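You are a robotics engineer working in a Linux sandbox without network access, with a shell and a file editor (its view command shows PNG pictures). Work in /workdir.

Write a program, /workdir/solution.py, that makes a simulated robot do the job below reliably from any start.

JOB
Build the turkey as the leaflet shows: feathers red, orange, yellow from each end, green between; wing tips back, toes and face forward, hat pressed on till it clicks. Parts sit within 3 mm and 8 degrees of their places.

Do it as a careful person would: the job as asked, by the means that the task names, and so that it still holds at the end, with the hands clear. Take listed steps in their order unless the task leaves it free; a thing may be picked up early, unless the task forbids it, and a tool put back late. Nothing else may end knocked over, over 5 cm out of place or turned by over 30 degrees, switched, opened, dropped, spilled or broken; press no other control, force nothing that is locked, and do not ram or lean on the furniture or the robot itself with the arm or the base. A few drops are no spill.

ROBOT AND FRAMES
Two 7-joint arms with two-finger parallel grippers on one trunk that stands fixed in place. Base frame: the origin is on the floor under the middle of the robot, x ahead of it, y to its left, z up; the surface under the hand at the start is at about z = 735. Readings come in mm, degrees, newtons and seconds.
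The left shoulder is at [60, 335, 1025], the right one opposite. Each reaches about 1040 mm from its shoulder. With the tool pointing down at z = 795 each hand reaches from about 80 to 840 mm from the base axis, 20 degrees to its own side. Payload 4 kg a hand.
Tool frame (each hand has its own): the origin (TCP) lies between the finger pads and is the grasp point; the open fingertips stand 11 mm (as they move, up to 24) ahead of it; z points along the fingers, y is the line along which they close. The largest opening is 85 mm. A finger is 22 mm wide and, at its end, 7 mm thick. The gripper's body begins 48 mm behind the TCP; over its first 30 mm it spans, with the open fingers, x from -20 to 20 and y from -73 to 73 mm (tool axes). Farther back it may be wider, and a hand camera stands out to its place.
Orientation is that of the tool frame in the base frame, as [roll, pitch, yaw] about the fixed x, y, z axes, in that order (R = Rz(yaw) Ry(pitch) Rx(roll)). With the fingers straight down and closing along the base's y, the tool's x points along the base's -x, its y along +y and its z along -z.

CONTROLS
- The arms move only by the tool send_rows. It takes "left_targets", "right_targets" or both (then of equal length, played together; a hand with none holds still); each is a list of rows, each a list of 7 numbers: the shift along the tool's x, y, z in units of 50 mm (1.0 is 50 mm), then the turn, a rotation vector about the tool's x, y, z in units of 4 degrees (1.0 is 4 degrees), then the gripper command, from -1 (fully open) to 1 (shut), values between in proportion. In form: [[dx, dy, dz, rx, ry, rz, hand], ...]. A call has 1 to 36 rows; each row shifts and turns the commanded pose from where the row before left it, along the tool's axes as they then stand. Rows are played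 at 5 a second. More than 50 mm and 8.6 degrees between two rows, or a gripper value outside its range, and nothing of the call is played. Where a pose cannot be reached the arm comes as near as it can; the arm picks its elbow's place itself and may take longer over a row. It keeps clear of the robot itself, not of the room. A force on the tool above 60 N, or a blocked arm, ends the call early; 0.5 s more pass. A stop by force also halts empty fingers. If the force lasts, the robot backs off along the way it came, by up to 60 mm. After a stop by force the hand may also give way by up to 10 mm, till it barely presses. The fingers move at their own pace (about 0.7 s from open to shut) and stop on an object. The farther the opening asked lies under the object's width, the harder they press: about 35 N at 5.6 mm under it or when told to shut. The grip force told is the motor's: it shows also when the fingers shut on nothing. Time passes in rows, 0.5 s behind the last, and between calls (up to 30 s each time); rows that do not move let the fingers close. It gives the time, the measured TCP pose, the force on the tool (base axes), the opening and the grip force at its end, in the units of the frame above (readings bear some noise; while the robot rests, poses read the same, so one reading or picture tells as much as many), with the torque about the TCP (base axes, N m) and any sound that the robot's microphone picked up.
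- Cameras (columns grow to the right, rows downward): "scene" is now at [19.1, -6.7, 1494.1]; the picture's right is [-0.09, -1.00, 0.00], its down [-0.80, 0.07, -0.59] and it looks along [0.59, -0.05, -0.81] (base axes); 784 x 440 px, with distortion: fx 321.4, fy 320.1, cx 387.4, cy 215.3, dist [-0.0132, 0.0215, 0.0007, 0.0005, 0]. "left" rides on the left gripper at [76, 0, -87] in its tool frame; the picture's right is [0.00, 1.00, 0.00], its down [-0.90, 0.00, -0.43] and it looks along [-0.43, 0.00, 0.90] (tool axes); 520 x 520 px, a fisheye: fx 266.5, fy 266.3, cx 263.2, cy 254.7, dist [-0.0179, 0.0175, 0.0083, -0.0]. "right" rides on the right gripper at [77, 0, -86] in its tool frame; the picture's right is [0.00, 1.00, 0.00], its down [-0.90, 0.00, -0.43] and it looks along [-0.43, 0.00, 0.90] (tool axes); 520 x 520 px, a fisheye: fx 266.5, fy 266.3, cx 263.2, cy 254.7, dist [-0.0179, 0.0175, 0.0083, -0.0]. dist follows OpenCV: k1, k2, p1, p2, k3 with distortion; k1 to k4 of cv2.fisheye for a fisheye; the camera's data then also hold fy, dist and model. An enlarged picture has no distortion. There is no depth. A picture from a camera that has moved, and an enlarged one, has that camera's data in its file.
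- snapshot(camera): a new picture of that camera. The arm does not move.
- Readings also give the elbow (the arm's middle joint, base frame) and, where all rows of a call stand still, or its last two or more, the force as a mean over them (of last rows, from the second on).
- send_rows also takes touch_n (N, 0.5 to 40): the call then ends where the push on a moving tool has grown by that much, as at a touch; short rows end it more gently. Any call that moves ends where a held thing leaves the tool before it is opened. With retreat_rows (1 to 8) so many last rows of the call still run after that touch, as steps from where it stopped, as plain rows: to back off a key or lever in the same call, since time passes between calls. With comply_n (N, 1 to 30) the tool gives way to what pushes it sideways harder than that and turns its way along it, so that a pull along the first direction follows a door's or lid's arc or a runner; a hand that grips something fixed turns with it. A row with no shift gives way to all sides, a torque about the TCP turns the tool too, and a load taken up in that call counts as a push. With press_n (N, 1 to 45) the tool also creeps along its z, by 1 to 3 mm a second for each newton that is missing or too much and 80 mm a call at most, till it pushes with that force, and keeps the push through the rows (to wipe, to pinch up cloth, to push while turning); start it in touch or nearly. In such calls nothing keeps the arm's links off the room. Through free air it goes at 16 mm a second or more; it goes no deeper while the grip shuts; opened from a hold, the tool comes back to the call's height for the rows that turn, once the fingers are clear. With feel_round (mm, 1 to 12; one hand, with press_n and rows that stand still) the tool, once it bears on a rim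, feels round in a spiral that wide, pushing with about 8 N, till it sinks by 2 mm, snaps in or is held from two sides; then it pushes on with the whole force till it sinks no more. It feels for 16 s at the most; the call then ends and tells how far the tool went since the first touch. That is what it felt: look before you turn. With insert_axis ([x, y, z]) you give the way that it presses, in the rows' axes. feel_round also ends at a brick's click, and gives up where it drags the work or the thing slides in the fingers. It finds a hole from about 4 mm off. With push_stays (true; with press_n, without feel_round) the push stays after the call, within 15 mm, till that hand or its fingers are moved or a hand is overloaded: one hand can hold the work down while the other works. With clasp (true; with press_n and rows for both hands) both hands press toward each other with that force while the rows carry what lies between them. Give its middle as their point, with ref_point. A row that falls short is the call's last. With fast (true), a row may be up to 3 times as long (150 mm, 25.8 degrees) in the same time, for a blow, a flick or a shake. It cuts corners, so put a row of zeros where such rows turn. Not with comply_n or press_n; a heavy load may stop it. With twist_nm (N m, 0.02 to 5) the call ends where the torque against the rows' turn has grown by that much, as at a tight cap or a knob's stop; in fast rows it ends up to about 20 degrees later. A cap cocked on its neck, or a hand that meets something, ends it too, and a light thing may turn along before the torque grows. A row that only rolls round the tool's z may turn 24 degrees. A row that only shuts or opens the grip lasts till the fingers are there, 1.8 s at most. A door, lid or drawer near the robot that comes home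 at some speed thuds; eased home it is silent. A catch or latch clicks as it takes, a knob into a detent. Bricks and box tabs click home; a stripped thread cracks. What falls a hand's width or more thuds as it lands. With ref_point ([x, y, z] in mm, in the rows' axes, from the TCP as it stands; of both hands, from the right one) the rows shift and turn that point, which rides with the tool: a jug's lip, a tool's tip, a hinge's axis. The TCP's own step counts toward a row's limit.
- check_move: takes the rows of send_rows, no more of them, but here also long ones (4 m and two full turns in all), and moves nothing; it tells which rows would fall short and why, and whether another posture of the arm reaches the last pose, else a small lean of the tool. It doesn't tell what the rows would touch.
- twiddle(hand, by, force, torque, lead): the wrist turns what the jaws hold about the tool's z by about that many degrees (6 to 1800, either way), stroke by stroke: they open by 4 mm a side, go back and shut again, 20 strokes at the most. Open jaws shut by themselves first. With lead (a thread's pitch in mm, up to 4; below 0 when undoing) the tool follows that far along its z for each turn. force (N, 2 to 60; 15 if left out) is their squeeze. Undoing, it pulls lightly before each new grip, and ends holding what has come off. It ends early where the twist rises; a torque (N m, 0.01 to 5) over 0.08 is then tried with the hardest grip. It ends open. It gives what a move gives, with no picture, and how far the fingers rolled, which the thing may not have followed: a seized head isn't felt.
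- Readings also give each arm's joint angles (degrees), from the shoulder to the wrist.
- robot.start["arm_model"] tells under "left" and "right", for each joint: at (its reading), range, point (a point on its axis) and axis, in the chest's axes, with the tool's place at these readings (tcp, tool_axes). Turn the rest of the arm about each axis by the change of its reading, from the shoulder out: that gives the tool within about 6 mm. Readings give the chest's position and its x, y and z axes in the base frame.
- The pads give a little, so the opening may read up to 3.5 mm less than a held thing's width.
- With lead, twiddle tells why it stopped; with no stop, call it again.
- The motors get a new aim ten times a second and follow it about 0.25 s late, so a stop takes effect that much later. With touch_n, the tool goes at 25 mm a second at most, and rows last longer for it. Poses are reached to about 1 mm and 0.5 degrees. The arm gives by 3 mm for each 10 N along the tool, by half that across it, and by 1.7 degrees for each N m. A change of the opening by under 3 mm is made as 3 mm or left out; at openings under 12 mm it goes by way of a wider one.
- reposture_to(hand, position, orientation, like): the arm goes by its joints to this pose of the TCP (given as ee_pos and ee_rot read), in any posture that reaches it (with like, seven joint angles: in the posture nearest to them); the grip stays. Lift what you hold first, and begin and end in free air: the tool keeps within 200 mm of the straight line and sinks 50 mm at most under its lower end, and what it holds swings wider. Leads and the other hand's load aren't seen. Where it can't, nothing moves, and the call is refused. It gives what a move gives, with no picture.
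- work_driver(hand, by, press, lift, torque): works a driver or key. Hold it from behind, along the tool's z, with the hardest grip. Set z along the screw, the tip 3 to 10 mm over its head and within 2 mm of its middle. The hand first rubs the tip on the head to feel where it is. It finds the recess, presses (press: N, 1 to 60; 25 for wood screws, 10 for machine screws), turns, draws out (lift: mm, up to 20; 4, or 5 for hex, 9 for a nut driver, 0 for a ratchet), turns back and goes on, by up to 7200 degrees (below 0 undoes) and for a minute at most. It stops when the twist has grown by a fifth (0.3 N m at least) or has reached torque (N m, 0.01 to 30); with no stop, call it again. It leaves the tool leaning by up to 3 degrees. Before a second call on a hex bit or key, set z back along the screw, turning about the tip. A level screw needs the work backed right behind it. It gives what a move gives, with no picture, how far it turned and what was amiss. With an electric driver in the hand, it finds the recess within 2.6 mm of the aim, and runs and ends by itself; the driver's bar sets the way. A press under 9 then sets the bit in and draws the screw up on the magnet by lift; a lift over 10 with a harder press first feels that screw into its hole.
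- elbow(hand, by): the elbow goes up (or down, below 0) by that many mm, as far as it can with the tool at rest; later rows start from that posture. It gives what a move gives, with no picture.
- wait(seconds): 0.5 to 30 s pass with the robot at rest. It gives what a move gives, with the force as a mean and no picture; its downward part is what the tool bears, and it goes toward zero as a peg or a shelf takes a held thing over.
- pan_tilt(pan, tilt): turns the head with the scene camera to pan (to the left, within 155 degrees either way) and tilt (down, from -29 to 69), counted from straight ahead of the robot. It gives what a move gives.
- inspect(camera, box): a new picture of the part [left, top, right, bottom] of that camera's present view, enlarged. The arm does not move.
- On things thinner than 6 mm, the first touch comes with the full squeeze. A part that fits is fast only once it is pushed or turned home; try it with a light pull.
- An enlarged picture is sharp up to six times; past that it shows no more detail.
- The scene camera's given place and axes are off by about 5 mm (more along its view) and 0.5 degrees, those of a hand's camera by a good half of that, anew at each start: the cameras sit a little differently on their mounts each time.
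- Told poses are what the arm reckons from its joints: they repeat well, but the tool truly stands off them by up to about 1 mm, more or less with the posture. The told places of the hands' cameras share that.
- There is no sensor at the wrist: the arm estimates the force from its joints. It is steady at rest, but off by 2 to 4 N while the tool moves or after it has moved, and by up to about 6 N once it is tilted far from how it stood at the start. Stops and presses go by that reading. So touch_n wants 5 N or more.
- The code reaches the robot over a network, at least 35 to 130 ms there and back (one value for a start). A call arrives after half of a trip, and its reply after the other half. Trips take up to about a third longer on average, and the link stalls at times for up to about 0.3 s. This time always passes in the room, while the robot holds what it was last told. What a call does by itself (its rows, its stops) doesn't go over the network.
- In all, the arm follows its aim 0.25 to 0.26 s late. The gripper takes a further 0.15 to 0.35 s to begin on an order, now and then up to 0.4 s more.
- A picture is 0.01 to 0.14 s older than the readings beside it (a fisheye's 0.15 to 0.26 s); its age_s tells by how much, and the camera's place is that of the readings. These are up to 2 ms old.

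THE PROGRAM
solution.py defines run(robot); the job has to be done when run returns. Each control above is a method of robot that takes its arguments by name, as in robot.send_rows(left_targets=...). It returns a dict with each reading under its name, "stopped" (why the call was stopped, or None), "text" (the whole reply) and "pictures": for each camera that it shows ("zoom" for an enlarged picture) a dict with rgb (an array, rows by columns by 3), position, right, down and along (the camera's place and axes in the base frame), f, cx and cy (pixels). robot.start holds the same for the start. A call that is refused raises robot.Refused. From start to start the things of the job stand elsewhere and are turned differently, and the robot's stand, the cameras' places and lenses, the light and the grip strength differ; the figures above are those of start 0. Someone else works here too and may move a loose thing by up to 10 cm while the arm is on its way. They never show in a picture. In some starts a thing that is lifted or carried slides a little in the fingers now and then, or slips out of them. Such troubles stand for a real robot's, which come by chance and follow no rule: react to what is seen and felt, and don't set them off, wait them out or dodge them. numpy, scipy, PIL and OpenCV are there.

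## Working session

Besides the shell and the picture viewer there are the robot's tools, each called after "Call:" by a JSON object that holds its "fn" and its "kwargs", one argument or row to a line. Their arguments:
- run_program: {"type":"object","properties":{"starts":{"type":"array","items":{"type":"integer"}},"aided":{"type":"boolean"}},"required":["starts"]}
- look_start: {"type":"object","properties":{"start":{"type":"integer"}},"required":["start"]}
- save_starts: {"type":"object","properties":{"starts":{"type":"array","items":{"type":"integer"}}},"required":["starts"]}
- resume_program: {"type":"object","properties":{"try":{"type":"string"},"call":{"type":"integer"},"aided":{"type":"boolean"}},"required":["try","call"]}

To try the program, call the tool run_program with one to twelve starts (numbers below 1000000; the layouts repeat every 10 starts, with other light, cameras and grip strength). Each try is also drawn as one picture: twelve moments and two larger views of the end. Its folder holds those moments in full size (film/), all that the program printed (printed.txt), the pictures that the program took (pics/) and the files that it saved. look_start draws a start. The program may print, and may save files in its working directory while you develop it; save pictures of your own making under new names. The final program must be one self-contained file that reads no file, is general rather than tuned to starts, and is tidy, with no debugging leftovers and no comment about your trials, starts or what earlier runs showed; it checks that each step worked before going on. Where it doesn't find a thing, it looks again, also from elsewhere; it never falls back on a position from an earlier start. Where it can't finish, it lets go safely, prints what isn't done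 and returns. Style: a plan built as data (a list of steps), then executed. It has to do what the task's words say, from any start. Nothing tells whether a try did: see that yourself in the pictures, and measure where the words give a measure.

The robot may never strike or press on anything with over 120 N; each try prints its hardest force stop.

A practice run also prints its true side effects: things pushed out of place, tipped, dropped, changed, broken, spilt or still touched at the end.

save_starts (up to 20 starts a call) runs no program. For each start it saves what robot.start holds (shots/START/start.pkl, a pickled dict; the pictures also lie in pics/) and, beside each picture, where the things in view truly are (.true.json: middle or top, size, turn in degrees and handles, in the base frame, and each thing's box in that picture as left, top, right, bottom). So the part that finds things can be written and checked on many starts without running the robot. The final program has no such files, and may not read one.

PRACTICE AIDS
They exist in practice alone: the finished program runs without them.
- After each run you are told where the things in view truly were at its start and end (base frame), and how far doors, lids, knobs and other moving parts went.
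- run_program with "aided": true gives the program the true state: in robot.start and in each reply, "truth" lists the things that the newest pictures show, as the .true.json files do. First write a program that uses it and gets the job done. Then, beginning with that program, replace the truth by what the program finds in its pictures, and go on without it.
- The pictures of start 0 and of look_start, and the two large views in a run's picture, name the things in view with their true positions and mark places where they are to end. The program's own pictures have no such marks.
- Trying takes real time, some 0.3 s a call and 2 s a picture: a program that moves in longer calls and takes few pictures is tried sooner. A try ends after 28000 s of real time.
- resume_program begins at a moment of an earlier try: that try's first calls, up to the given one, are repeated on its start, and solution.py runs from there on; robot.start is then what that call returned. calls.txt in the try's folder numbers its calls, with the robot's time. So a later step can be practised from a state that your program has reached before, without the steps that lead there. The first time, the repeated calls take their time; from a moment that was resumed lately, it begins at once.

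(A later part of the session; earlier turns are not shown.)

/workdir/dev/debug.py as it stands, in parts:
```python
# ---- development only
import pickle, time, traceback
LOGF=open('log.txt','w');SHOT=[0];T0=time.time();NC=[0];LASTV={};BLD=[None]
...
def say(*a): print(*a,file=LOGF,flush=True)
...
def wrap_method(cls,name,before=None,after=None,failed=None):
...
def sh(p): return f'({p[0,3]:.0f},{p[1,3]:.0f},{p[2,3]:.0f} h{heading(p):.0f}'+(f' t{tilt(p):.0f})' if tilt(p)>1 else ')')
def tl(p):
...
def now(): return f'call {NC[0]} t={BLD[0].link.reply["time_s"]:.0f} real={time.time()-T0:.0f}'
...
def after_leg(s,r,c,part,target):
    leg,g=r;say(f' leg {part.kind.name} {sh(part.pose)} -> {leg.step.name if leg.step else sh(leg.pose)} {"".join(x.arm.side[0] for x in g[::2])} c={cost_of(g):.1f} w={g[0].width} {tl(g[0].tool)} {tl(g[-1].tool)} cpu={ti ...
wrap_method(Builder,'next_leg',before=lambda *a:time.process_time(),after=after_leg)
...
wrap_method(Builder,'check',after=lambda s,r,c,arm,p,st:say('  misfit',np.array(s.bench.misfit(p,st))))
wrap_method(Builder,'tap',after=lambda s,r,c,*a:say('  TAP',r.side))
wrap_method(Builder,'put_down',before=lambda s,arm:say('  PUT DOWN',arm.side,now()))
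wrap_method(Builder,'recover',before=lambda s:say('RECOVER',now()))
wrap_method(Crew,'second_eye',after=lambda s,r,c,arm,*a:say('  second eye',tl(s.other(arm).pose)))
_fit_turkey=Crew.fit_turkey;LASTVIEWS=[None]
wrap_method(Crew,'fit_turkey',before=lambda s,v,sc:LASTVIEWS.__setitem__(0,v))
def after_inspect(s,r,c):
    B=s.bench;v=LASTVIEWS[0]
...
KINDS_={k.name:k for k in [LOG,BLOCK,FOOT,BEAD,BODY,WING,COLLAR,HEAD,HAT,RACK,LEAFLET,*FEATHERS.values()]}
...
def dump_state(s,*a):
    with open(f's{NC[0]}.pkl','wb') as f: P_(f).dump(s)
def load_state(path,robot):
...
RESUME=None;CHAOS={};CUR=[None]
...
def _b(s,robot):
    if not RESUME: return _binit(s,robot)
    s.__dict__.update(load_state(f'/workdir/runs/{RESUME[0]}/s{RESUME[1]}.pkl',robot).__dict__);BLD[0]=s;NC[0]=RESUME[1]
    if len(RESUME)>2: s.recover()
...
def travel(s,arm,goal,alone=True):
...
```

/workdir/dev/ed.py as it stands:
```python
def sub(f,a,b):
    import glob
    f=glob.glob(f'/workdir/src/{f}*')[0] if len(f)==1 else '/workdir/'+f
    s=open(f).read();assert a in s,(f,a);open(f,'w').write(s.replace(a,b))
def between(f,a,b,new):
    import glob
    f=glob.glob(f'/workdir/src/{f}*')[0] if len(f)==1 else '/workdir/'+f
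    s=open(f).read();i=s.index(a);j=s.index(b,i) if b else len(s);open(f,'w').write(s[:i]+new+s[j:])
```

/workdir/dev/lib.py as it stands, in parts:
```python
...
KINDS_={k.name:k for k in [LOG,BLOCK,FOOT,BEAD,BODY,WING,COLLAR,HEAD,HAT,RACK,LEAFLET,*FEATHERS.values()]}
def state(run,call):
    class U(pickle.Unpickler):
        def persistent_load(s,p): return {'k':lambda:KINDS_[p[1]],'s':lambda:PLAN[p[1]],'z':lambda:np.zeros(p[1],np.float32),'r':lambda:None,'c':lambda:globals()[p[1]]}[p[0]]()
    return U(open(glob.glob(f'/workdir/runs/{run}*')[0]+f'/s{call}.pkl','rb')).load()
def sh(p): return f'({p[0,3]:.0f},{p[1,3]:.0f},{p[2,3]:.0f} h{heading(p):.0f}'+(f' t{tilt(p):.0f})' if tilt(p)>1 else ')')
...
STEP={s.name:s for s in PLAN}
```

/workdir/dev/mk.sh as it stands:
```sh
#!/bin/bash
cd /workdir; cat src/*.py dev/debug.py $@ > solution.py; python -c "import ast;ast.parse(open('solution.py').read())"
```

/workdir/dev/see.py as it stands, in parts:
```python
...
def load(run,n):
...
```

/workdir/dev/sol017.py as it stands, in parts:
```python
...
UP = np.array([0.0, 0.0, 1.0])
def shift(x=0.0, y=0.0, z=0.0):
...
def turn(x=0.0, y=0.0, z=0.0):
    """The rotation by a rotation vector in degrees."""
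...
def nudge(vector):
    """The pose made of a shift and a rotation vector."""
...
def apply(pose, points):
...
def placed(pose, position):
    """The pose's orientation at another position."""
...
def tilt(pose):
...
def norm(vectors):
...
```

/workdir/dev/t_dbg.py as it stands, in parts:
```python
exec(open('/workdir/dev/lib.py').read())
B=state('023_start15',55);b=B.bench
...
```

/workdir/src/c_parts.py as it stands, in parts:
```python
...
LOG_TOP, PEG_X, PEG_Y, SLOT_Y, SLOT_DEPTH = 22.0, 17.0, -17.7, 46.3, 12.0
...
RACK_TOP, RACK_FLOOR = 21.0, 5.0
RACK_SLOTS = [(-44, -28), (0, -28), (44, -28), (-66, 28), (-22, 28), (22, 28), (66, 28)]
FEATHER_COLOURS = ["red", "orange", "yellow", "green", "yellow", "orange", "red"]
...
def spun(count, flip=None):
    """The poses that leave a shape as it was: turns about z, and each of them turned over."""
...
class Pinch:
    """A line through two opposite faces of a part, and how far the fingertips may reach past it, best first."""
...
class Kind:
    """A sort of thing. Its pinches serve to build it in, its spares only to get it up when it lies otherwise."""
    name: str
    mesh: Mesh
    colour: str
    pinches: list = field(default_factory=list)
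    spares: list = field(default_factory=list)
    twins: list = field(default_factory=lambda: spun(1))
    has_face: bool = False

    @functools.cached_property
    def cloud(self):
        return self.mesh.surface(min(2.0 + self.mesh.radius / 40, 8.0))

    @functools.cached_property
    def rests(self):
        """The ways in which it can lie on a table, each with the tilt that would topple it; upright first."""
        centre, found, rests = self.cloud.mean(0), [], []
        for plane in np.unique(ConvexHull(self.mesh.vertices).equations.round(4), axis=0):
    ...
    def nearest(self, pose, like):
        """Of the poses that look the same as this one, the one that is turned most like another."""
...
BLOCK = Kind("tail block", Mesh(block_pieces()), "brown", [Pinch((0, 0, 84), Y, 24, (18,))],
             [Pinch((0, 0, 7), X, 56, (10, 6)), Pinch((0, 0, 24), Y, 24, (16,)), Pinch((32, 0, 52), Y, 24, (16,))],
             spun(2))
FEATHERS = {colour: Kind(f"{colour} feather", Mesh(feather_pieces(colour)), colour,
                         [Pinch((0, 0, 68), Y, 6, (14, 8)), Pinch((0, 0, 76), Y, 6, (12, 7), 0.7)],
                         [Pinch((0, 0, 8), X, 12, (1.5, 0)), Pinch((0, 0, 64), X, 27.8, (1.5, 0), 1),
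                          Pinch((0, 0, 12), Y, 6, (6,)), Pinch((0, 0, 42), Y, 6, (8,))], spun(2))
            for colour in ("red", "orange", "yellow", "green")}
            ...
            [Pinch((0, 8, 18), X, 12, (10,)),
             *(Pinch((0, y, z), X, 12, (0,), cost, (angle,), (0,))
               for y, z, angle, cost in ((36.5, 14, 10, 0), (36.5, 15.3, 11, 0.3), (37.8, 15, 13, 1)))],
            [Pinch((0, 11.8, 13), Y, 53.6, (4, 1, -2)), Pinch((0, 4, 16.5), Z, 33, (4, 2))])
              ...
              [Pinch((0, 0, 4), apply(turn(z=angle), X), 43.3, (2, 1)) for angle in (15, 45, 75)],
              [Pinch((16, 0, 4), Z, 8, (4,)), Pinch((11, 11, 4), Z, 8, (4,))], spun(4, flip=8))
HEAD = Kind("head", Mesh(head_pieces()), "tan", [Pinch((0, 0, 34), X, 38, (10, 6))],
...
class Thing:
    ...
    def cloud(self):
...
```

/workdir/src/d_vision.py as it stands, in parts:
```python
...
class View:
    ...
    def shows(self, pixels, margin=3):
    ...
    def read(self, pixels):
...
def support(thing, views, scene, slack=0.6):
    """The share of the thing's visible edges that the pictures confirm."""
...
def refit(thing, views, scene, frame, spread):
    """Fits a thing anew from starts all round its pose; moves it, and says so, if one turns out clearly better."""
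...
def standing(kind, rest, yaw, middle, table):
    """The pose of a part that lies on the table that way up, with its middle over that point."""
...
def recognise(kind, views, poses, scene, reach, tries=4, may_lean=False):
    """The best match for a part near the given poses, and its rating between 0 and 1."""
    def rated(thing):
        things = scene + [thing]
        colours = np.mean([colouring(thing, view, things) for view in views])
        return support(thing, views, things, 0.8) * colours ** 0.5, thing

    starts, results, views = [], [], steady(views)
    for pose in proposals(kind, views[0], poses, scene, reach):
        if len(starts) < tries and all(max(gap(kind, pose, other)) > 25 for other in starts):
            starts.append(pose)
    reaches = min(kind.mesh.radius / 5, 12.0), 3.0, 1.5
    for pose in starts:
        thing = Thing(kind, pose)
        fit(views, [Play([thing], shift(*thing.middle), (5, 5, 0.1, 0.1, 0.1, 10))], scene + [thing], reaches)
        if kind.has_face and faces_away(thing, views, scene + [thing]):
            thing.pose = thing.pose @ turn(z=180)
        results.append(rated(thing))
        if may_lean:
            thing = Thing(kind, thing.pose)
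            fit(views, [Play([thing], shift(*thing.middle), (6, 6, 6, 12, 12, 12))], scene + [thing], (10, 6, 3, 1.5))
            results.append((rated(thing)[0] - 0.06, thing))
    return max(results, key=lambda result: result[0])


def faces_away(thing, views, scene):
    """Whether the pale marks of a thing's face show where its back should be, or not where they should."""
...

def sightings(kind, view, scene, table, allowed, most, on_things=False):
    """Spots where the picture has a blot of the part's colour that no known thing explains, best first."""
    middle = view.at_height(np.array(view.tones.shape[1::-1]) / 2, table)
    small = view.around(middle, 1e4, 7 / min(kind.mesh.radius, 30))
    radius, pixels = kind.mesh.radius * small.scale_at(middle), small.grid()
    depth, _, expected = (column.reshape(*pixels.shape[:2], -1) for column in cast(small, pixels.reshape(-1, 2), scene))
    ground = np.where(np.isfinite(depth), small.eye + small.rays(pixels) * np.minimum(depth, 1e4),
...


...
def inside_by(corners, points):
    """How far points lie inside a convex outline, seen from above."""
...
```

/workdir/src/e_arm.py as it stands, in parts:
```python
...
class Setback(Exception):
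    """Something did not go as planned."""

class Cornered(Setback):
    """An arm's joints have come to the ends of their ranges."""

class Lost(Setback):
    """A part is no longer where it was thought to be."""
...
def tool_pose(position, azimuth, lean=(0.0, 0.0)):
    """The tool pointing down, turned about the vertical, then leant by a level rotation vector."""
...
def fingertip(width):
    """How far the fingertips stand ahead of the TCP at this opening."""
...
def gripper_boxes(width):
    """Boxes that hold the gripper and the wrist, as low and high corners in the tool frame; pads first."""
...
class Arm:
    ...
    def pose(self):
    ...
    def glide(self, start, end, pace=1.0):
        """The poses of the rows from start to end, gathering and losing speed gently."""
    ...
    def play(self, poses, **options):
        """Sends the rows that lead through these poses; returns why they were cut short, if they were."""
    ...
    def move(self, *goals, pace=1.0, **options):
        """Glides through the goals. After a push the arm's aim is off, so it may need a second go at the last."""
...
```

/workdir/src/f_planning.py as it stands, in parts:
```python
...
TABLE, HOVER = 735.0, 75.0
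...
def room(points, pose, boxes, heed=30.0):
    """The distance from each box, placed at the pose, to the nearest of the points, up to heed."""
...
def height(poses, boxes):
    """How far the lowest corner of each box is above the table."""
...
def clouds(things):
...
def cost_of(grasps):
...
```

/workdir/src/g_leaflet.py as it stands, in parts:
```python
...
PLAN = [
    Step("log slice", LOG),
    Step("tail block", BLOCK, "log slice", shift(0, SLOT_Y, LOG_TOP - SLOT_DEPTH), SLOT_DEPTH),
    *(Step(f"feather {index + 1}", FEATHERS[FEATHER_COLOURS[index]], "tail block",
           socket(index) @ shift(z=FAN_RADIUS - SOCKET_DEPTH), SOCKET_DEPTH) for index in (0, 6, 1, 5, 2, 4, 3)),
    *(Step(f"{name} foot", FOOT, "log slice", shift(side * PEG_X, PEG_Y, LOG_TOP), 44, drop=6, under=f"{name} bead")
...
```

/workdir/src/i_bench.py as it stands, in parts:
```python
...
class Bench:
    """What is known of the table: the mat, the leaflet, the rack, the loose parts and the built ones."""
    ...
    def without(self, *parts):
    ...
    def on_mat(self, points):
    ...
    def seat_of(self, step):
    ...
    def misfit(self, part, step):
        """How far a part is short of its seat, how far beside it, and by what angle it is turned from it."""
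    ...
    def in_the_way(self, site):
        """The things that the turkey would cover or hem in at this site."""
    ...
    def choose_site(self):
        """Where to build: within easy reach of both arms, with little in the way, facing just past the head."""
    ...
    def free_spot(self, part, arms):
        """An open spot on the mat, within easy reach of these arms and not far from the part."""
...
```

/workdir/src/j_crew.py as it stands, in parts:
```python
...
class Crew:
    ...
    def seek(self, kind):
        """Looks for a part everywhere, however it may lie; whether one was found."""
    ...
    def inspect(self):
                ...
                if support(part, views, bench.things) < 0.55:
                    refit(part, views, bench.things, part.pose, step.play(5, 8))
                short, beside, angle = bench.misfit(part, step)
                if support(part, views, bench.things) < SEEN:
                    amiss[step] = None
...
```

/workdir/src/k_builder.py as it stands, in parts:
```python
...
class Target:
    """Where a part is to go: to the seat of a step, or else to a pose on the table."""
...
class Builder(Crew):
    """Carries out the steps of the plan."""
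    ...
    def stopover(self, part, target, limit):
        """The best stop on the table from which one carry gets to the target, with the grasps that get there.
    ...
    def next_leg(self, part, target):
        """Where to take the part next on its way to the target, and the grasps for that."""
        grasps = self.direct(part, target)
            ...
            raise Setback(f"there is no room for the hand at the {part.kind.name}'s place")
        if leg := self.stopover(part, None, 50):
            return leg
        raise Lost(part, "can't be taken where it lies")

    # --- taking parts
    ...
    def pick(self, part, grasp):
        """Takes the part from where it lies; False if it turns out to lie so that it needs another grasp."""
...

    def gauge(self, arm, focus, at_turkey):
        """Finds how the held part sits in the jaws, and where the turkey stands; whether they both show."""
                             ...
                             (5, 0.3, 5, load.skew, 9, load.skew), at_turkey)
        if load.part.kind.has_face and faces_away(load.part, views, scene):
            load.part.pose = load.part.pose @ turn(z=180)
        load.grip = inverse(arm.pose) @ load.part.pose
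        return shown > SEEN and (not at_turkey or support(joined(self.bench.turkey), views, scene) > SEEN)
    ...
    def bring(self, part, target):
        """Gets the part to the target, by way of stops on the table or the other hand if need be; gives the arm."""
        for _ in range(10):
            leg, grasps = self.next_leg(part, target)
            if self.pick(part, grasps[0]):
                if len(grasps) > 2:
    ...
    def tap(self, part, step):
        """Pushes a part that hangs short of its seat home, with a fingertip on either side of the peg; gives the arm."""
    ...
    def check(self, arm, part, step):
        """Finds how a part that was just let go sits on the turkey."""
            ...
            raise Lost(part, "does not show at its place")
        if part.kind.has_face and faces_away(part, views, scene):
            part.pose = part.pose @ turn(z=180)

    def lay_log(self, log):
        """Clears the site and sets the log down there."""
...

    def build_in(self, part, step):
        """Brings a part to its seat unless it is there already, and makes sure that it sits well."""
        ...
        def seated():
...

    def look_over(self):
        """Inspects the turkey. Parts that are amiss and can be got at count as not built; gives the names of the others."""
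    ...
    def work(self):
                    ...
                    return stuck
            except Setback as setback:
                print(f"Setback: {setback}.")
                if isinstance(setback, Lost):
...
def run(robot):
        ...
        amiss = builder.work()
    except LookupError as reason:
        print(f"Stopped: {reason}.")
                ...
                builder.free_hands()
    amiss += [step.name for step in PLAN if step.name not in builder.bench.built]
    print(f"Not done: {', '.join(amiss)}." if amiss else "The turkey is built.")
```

```bash
cd /workdir && python - <<'E'
import pickle,numpy as np
for n in range(10): print(n,np.round(pickle.load(open(f'dev/mat{n}.pkl','rb'))).tolist())
E
cat > /tmp/e.py <<'E'
from ed import *
sub('c','''             *(Pinch((0, y, z), X, 12, (0,), cost, (angle,), (0,))
               for y, z, angle, cost in ((36.5, 14, 10, 0), (36.5, 15.3, 11, 0.3), (37.8, 15, 13, 1)))],''',
'''             *(Pinch((0, y, z), X, 12, (0,), cost, (angle,), (0,))
               for y, z, angle, cost in ((36.7, 15.2, 11, 2), (37.5, 16, 13, 3)))],''')
sub('c','[Pinch((0, 0, 7), X, 56, (10, 6)), Pinch','[Pinch((0, 0, 7), X, 56, (10, 6)), Pinch((0, 0, 3), X, 56, (7, 3, 0)),\n              Pinch')
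sub('c','''    has_face: bool = False
''','''    has_face: bool = False
    lookalikes: tuple = ()
''')
sub('c','''    """A sort of thing. Its pinches serve to build it in, its spares only to get it up when it lies otherwise."""
''','''    """A sort of thing. Its pinches serve to build it in, its spares only to get it up when it lies otherwise.

    Twins are the turns that leave it as it was; lookalikes are turns about z that leave only its outline as it was.
    """
''')
sub('c','spun(4, flip=8))','spun(4, flip=8), lookalikes=(30, 60))')
sub('d','''        if kind.has_face and faces_away(thing, views, scene + [thing]):
            thing.pose = thing.pose @ turn(z=180)
''','''        tell_apart(thing, views, scene + [thing])
''')
sub('d','''def sightings(''','''def tell_apart(thing, views, scene):
    """Of the poses in which a thing has the same outline, gives it the one that its face or its hole shows."""
    if thing.kind.has_face and faces_away(thing, views, scene):
        thing.pose = thing.pose @ turn(z=180)
    if thing.kind.lookalikes:
        first, results = thing.pose, [(support(thing, views, scene) + 0.02, thing.pose)]
        for angle in thing.kind.lookalikes:
            thing.pose = first @ turn(z=angle)
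            results.append((support(thing, views, scene), thing.pose))
        thing.pose = max(results, key=lambda result: result[0])[1]


def sightings(''')
sub('k','''        if load.part.kind.has_face and faces_away(load.part, views, scene):
            load.part.pose = load.part.pose @ turn(z=180)
''','''        tell_apart(load.part, views, scene)
''')
sub('k','''        if part.kind.has_face and faces_away(part, views, scene):
            part.pose = part.pose @ turn(z=180)
''','''        tell_apart(part, views, scene)
''')
sub('k','''        """Where to take the part next on its way to the target, and the grasps for that."""''','''        """Where to take the part next on its way to the target, and the grasps for that; None if no grasp gets at it."""''')
sub('k','''        if leg := self.stopover(part, None, 50):
            return leg
        raise Lost(part, "can't be taken where it lies")
''','''        return self.stopover(part, None, 50)

    def best_drag(self, part):
        """The arm, the tool's pose with its shut tips on the part, and the shift that gets the part into the open."""
        body, others, boxes = part.cloud, clouds(self.bench.without(part)), gripper_boxes(0)
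        centre, spot = body.mean(0)[:2], self.bench.free_spot(part, self.arms)
        top = np.r_[centre, body[np.argsort(norm(body[:, :2] - centre))[:len(body) // 8], 2].max()]
        hindrances, shares = cKDTree(others[others[:, 2] > body[:, 2].min() + 3]), np.linspace(0, 1, 8)
        ways = []
        for bearing, length in itertools.product(range(0, 360, 20), (60, 120)):
            way = apply(turn(z=bearing), length * X)
            gaps = [hindrances.query(body[::3] + share * way)[0].min() for share in shares]
            if min(gaps) > min(gaps[0] - 1, 8) and inside_by(self.bench.mat, top + way) > min(inside_by(self.bench.mat, top), 90):
                ways.append((norm(centre + way[:2] - spot) - 2 * min(gaps[-1], 80), way))
        tools = np.array([tool_pose(top, azimuth, apply(turn(z=bearing), lean * X)[:2]) @ shift(z=-fingertip(0))
                          for lean in (8, 20, 35, 50) for bearing in range(0, 360, 30) for azimuth in range(0, 360, 30)])
        for (_, way), arm in itertools.product(sorted(ways, key=lambda way: way[0]), self.arms):
            slack = np.min([arm.slack(shift(*step) @ tools) for step in (0 * way, 30 * UP, way, way + 30 * UP)], 0)
            for tool in tools[(slack > 2) & (height(tools, boxes).min(1) > 0)]:
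                if all(room(others, shift(*share * way) @ tool, boxes, 6).min() > 4 for share in shares):
                    return arm, tool, way
        raise Lost(part, "can't be got at where it lies")
''')
sub('k','''    def gauge(self''','''    def drag(self, part):
        """Slides a part that no grasp gets at into the open, under the fingertips."""
        arm, tool, way = self.best_drag(part)
        arm.opening = 0
        self.travel(arm, shift(z=30) @ tool)
        arm.play(arm.glide(arm.pose, shift(z=-8) @ tool, 0.1), touch_n=6)
        arm.play(arm.glide(arm.pose, shift(*way) @ arm.pose, 0.2), press_n=7, insert_axis=(-UP @ tool[:3, :3]).tolist())
        arm.move(shift(*way + 30 * UP) @ tool, pace=0.4)
        part.pose = shift(*way) @ part.pose

    def gauge(self''')
sub('k','''            leg, grasps = self.next_leg(part, target)
            if self.pick(part, grasps[0]):''','''            leg, grasps = self.next_leg(part, target) or (None, None)
            if not leg:
                self.drag(part)
            elif self.pick(part, grasps[0]):''')
between('k','    def build_in(','    def look_over(','''    def seated(self, part, step):
        short, beside, angle = self.bench.misfit(part, step)
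        return math.hypot(short, beside) < 2.5 and angle < 6.5

    def hangs(self, part, step):
        """Whether a part is on its peg, and could be pushed farther on."""
        short, beside, angle = self.bench.misfit(part, step)
        return step.mouth and 1.1 < short < step.depth and beside < 4 and angle < 15

    def build_in(self, part, step):
        """Brings a part to its seat unless it is there already, and finds how it sits."""
        if not (self.seated(part, step) or self.hangs(part, step)):
            arm = self.bring(part, Target(step))
            part.pose = shift(z=-step.drop) @ part.pose @ nudge(step.sag)
            self.check(arm, part, step)
        for _ in range(2):
            if self.hangs(part, step):
                arm = self.tap(part, step)
                part.pose = self.bench.seat_of(step) @ nudge(step.sag)
                self.check(arm, part, step)

    def do(self, step):
        """Carries out a step. A part that seems to sit badly counts as built until the turkey is looked over."""
        bench = self.bench
        if not any(thing.kind is step.kind for thing in bench.loose) and not self.seek(step.kind):
            raise Missing(f"the {step.name} is nowhere to be seen")
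        aim = (bench.seat_of(step) if step.host else bench.site)[:3, 3]
        part = min((thing for thing in bench.loose if thing.kind is step.kind), key=lambda thing: norm(thing.middle - aim))
        if not step.host:
            self.lay_log(part)
        elif not step.clicks:
            self.build_in(part, step)
        elif step not in bench.clicked:
            self.bring(part, Target(step))
        bench.loose.remove(part)
        bench.built[step.name] = part
        if step.host:
            part.pose = part.kind.nearest(part.pose, bench.seat_of(step))
            if not step.clicks and not self.seated(part, step):
                raise Setback(f"the {step.name} does not seem to sit well")

''')
sub('e','''class Cornered(''','''class Missing(Exception):
    """A part can't be found, so the work can't go on."""


class Cornered(''')
sub('k','except LookupError as reason:','except Missing as reason:')
sub('k','''            except Setback as setback:
''','''            except (Setback, ValueError, IndexError, cv2.error) as setback:
''')
sub('k','if step.name not in builder.bench.built]','if not builder.bench or step.name not in builder.bench.built]')
sub('j','''                    refit(part, views, bench.things, part.pose, step.play(5, 8))
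''','''                    refit(part, views, bench.things, part.pose, step.play(5, 8))
                tell_apart(part, views, bench.things)
''')
sub('dev/debug.py','''    leg,g=r;say(''','''    if not r: return say(f' no leg {part.kind.name} {sh(part.pose)} cpu={time.process_time()-c:.0f}')
    leg,g=r;say(''')
sub('dev/debug.py',"wrap_method(Builder,'tap'","wrap_method(Builder,'best_drag',after=lambda s,r,c,*a:say('  DRAG',r[0].side,tl(r[1]),r[2]))\nwrap_method(Builder,'hand_over',before=lambda s,g,t:say('  HANDOVER',tl(g.tool),tl(t.tool)))\nwrap_method(Builder,'tap'")
sub('dev/debug.py',"with open(f's{NC[0]}.pkl','wb')","with open(f'{\"s\" if a else \"r\"}{NC[0]}.pkl','wb')")
sub('dev/debug.py',"/s{RESUME[1]}.pkl'","/{\"r\" if len(RESUME)>2 else \"s\"}{RESUME[1]}.pkl'")
sub('dev/debug.py',"wrap_method(Builder,'recover',before=lambda s:say('RECOVER',now()))","wrap_method(Builder,'recover',before=lambda s:say('RECOVER',now()))\n_print=print\ndef print(*a,**k):\n    if 'file' not in k and sys.exc_info()[1] and not isinstance(sys.exc_info()[1],Setback): say('EXC',traceback.format_exc()[-900:])\n    _print(*a,**k)")
sub('dev/debug.py',"import pickle, time, traceback","import pickle, time, traceback, sys")
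sub('dev/lib.py',"def state(run,call):","def state(run,call,t='s'):")
sub('dev/lib.py',"f'/s{call}.pkl'","f'/{t}{call}.pkl'")
E
PYTHONPATH=dev python /tmp/e.py; cat > dev/t_drop.py <<'E'
# random drops in the layouts: does planning get the part to its seat?  python dev/t_drop.py seed count [step names]
exec(open('/workdir/dev/lib.py').read())
class R: pass
r=R();r.start=pickle.load(open('/workdir/shots/0/start.pkl','rb'))
B=Builder(r)
def case(seed,names=None):
    rng=np.random.default_rng(seed);n=rng.integers(10)
    b=B.bench=Bench.__new__(Bench);b.mat=pickle.load(open(f'dev/mat{n}.pkl','rb'));b.rack=[];b.loose=[];b.built={};b.clicked=set()
    for k,p in pickle.load(open(f'dev/lay{n}.pkl','rb')):
        t=Thing(KINDS_[k],p)
        if k=='leaflet': b.leaflet=t
        elif k=='rack':
            fe=[Thing(FEATHERS[c],p@shift(x,y,RACK_FLOOR)) for c,(x,y) in zip(rng.permutation(FEATHER_COLOURS),RACK_SLOTS)];b.rack=[t]+fe;b.loose+=fe
        else: b.loose.append(t)
    b.choose_site()
    for t in b.in_the_way(b.site): t.pose=placed(t.pose,np.r_[b.free_spot(t,B.arms[1:]),t.pose[2,3]])
    goal=STEP[rng.choice(names)] if names else PLAN[rng.integers(1,len(PLAN))]
    for st in PLAN:
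        part=[t for t in b.loose if t.kind is st.kind][0]
        if part in b.rack: b.rack.remove(part)
        if st is goal: break
        part.pose=b.seat_of(st) if st.host else b.site;b.loose.remove(part);b.built[st.name]=part
    rests=st.kind.rests;w=np.array([f for _,f in rests])**1.0;p0=part.middle;others=b.without(part)
    for _ in range(200):
        s=rng.choice([0,0,rng.uniform(),1]);spot=(1-s)*p0+s*b.seat_of(st)[:3,3]+rng.normal(0,45,3)
        floor=TABLE+LOG_TOP*(norm(spot[:2]-b.site[:2,3])<70)
        part.pose=standing(st.kind,rests[rng.choice(len(rests),p=w/w.sum())][0],rng.uniform(0,360),spot,floor)
        C=clouds(others);C=C[C[:,2]>floor+1]
        if cKDTree(C).query(part.cloud)[0].min()>3.5 and b.on_mat(spot) and all(norm((t.cloud-part.middle)[:,:2]).min()>6 for t in b.rack[:1]): break
    o=f'{seed} L{n} {st.name} {sh(part.pose)} ';t0=time.time();T=Target(st)
    for k in range(7):
        try:
            leg=B.next_leg(part,T)
            if not leg: part.pose=shift(*B.best_drag(part)[2])@part.pose;part.pose=shift(z=TABLE-part.cloud[:,2].min())@part.pose;o+='drag ';continue
        except Setback as e: o+='FAIL '+str(e)[-25:];break
        leg,g=leg;o+=f"{''.join(x.arm.side[0] for x in g[::2])}{cost_of(g):.0f}/w{g[0].width:.0f}"+('' if leg is T else f'>t{tilt(leg.pose):.0f} ')
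        if leg is T: break
        part.pose=leg.pose
    else: o+='LOOP'
    print(o,f'{time.time()-t0:.0f}s',flush=True)
if sys.argv[0].endswith('t_drop.py'):
    for seed in range(int(sys.argv[1]),int(sys.argv[1])+int(sys.argv[2])): case(seed,sys.argv[3:])
E
export OMP_NUM_THREADS=1 OPENBLAS_NUM_THREADS=1; (timeout 560 python dev/t_drop.py 0 60 > /tmp/l1.txt 2>&1 & timeout 560 python dev/t_drop.py 100 60 > /tmp/l2.txt 2>&1; wait); cat /tmp/l1.txt /tmp/l2.txt | wc -l;  cat /tmp/l1.txt /tmp/l2.txt | grep -E "FAIL|LOOP|drag|Error|line|[lr][lr][0-9]| [0-9]{2,}s$" | cut -c1-150
```

```text
0 [[206.0, -689.0], [1009.0, -690.0], [1010.0, 283.0], [207.0, 284.0]]
1 [[203.0, 442.0], [213.0, -545.0], [1038.0, -537.0], [1028.0, 450.0]]
2 [[251.0, -538.0], [1074.0, -539.0], [1076.0, 582.0], [253.0, 583.0]]
3 [[199.0, 464.0], [205.0, -532.0], [1029.0, -527.0], [1023.0, 469.0]]
4 [[202.0, -601.0], [1017.0, -605.0], [1022.0, 379.0], [206.0, 382.0]]
5 [[304.0, 276.0], [306.0, -651.0], [1128.0, -649.0], [1126.0, 278.0]]
6 [[196.0, 429.0], [209.0, -581.0], [1018.0, -571.0], [1006.0, 439.0]]
7 [[245.0, -593.0], [1048.0, -600.0], [1057.0, 377.0], [253.0, 384.0]]
8 [[303.0, 326.0], [307.0, -650.0], [1117.0, -647.0], [1113.0, 329.0]]
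9 [[200.0, 435.0], [201.0, -542.0], [1015.0, -541.0], [1013.0, 436.0]]
120
2 L8 feather 5 (517,88,738 h-158 t90) drag drag lr2/w12 8s
3 L8 feather 3 (565,54,738 h-156 t90) lr1/w12 1s
4 L7 feather 1 (367,41,760 h48 t90) FAIL t be got at where it lies 17s
7 L9 tail block (680,353,747 h109 t90) lr1/w56 4s
9 L4 left bead (457,-126,757 h175) l2/w22 33s
14 L1 feather 5 (661,157,738 h-126 t90) lr1/w12 0s
15 L9 tail block (777,273,839 h-40 t158) lr2/w24 1s
17 L7 feather 5 (705,69,738 h-156 t90) lr2/w12 1s
18 L8 hat (724,-390,763 h126 t180) rl4/w40 3s
19 L5 feather 1 (624,148,738 h180 t90) lr3/w12 1s
21 L3 feather 3 (381,106,738 h67 t90) rl1/w12 1s
23 L0 feather 7 (485,46,738 h149 t90) drag rl1/w12 3s
25 L5 feather 5 (697,25,738 h-86 t90) l3/w28>t90 rl1/w12 2s
28 L6 feather 7 (515,59,738 h119 t90) rl1/w12 1s
29 L9 feather 6 (587,404,738 h27 t90) drag lr1/w12 3s
33 L8 left foot (583,-299,746 h107 t90) rl1/w28 6s
34 L0 left bead (471,-217,746 h-39 t90) l10/w22 12s
39 L9 left wing (547,-236,741 h159 t90) rl7/w33 2s
40 L5 feather 1 (431,-80,738 h82 t90) r3/w28>t90 rl1/w12 3s
41 L6 hat (676,-178,763 h-123 t180) rl4/w40 3s
44 L6 hat (505,-186,763 h-106 t180) lr4/w40 3s
45 L9 left wing (603,-282,741 h34 t90) r2/w33>t90 rl7/w33 4s
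47 L0 feather 1 (557,155,738 h-157 t90) l3/w28>t90 lr1/w12 2s
50 L7 feather 3 (521,266,738 h13 t90) lr1/w12 1s
52 L9 tail block (707,341,828 h142 t136) lr2/w24 1s
55 L9 feather 6 (635,167,738 h122 t90) lr1/w12 0s
57 L0 feather 4 (590,-15,738 h90 t90) rl2/w12 2s
59 L7 feather 5 (560,215,738 h-177 t90) drag drag rl1/w12 7s
100 L7 tail block (686,206,747 h116 t90) drag l7/w56>t90 lr1/w56 18s
101 L3 feather 3 (594,401,738 h88 t90) lr1/w12 2s
102 L4 feather 1 (418,127,738 h39 t90) drag rl1/w12 5s
103 L5 left bead (328,-59,746 h104 t90) l0/w22>t90 l9/w22 64s
105 L2 feather 4 (373,-132,760 h127 t90) lr1/w12 5s
106 L5 hat (556,-453,763 h-155 t180) rl4/w40 5s
107 L1 feather 4 (377,319,738 h36 t90) lr2/w12 1s
110 L5 feather 6 (468,106,738 h95 t90) drag rl2/w12 3s
111 L4 right foot (380,-41,746 h91 t90) lr1/w10 7s
112 L1 tail block (745,421,747 h18 t90) lr2/w56 1s
115 L6 tail block (620,243,747 h65 t90) drag lr1/w56 4s
116 L2 feather 6 (498,30,738 h114 t90) l6/w28>t90 rl1/w12 3s
117 L1 left foot (418,-136,790 h92 t90) l5/w22>t90 l7/w22>t0 l1/w22 21s
118 L3 body (681,-345,790 h-154 t131) rl3/w36 7s
119 L4 feather 3 (501,279,738 h48 t90) l3/w28>t90 lr1/w12 2s
120 L3 feather 4 (487,169,738 h12 t90) rl1/w12 1s
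121 L2 right bead (912,-20,735 h-118) FAIL t be got at where it lies 27s
122 L8 feather 7 (554,94,738 h-172 t90) l3/w28>t90 lr1/w12 2s
123 L0 feather 2 (505,7,738 h-26 t90) drag lr1/w12 3s
125 L4 feather 2 (370,-148,760 h98 t90) lr1/w12 3s
128 L7 feather 4 (405,50,760 h-15 t90) FAIL t be got at where it lies 17s
129 L5 feather 5 (446,118,760 h-7 t90) lr3/w12 3s
135 L4 feather 6 (558,-152,741 h-138 t82) drag r3/w6 15s
136 L9 feather 1 (428,-152,738 h99 t90) l3/w28>t90 lr1/w12 2s
138 L6 head (809,-360,748 h-66 t90) rl6/w26 1s
139 L4 feather 1 (442,-225,738 h29 t90) lr2/w12 1s
140 L6 feather 6 (448,31,738 h33 t90) rl2/w12 1s
141 L3 left foot (747,-261,746 h-130 t90) r2/w10>t90 rl2/w10 19s
142 L0 feather 7 (696,194,738 h-141 t90) lr1/w12 0s
143 L9 feather 1 (541,-117,738 h-77 t90) l3/w28>t90 lr1/w12 2s
144 L3 feather 3 (605,-48,738 h-128 t90) rl1/w12 1s
148 L0 left foot (251,-19,746 h85 t90) lr4/w10 7s
150 L5 feather 5 (583,-60,738 h-113 t90) rl1/w12 1s
152 L6 left foot (367,-214,746 h48 t90) lr2/w10 7s
154 L3 feather 1 (479,241,738 h69 t90) lr1/w12 0s
156 L9 feather 1 (388,-178,738 h137 t90) lr1/w12 1s
158 L4 feather 6 (476,71,738 h-21 t90) lr1/w12 1s
159 L8 hat (714,-483,763 h-133 t180) rl4/w40 2s
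```

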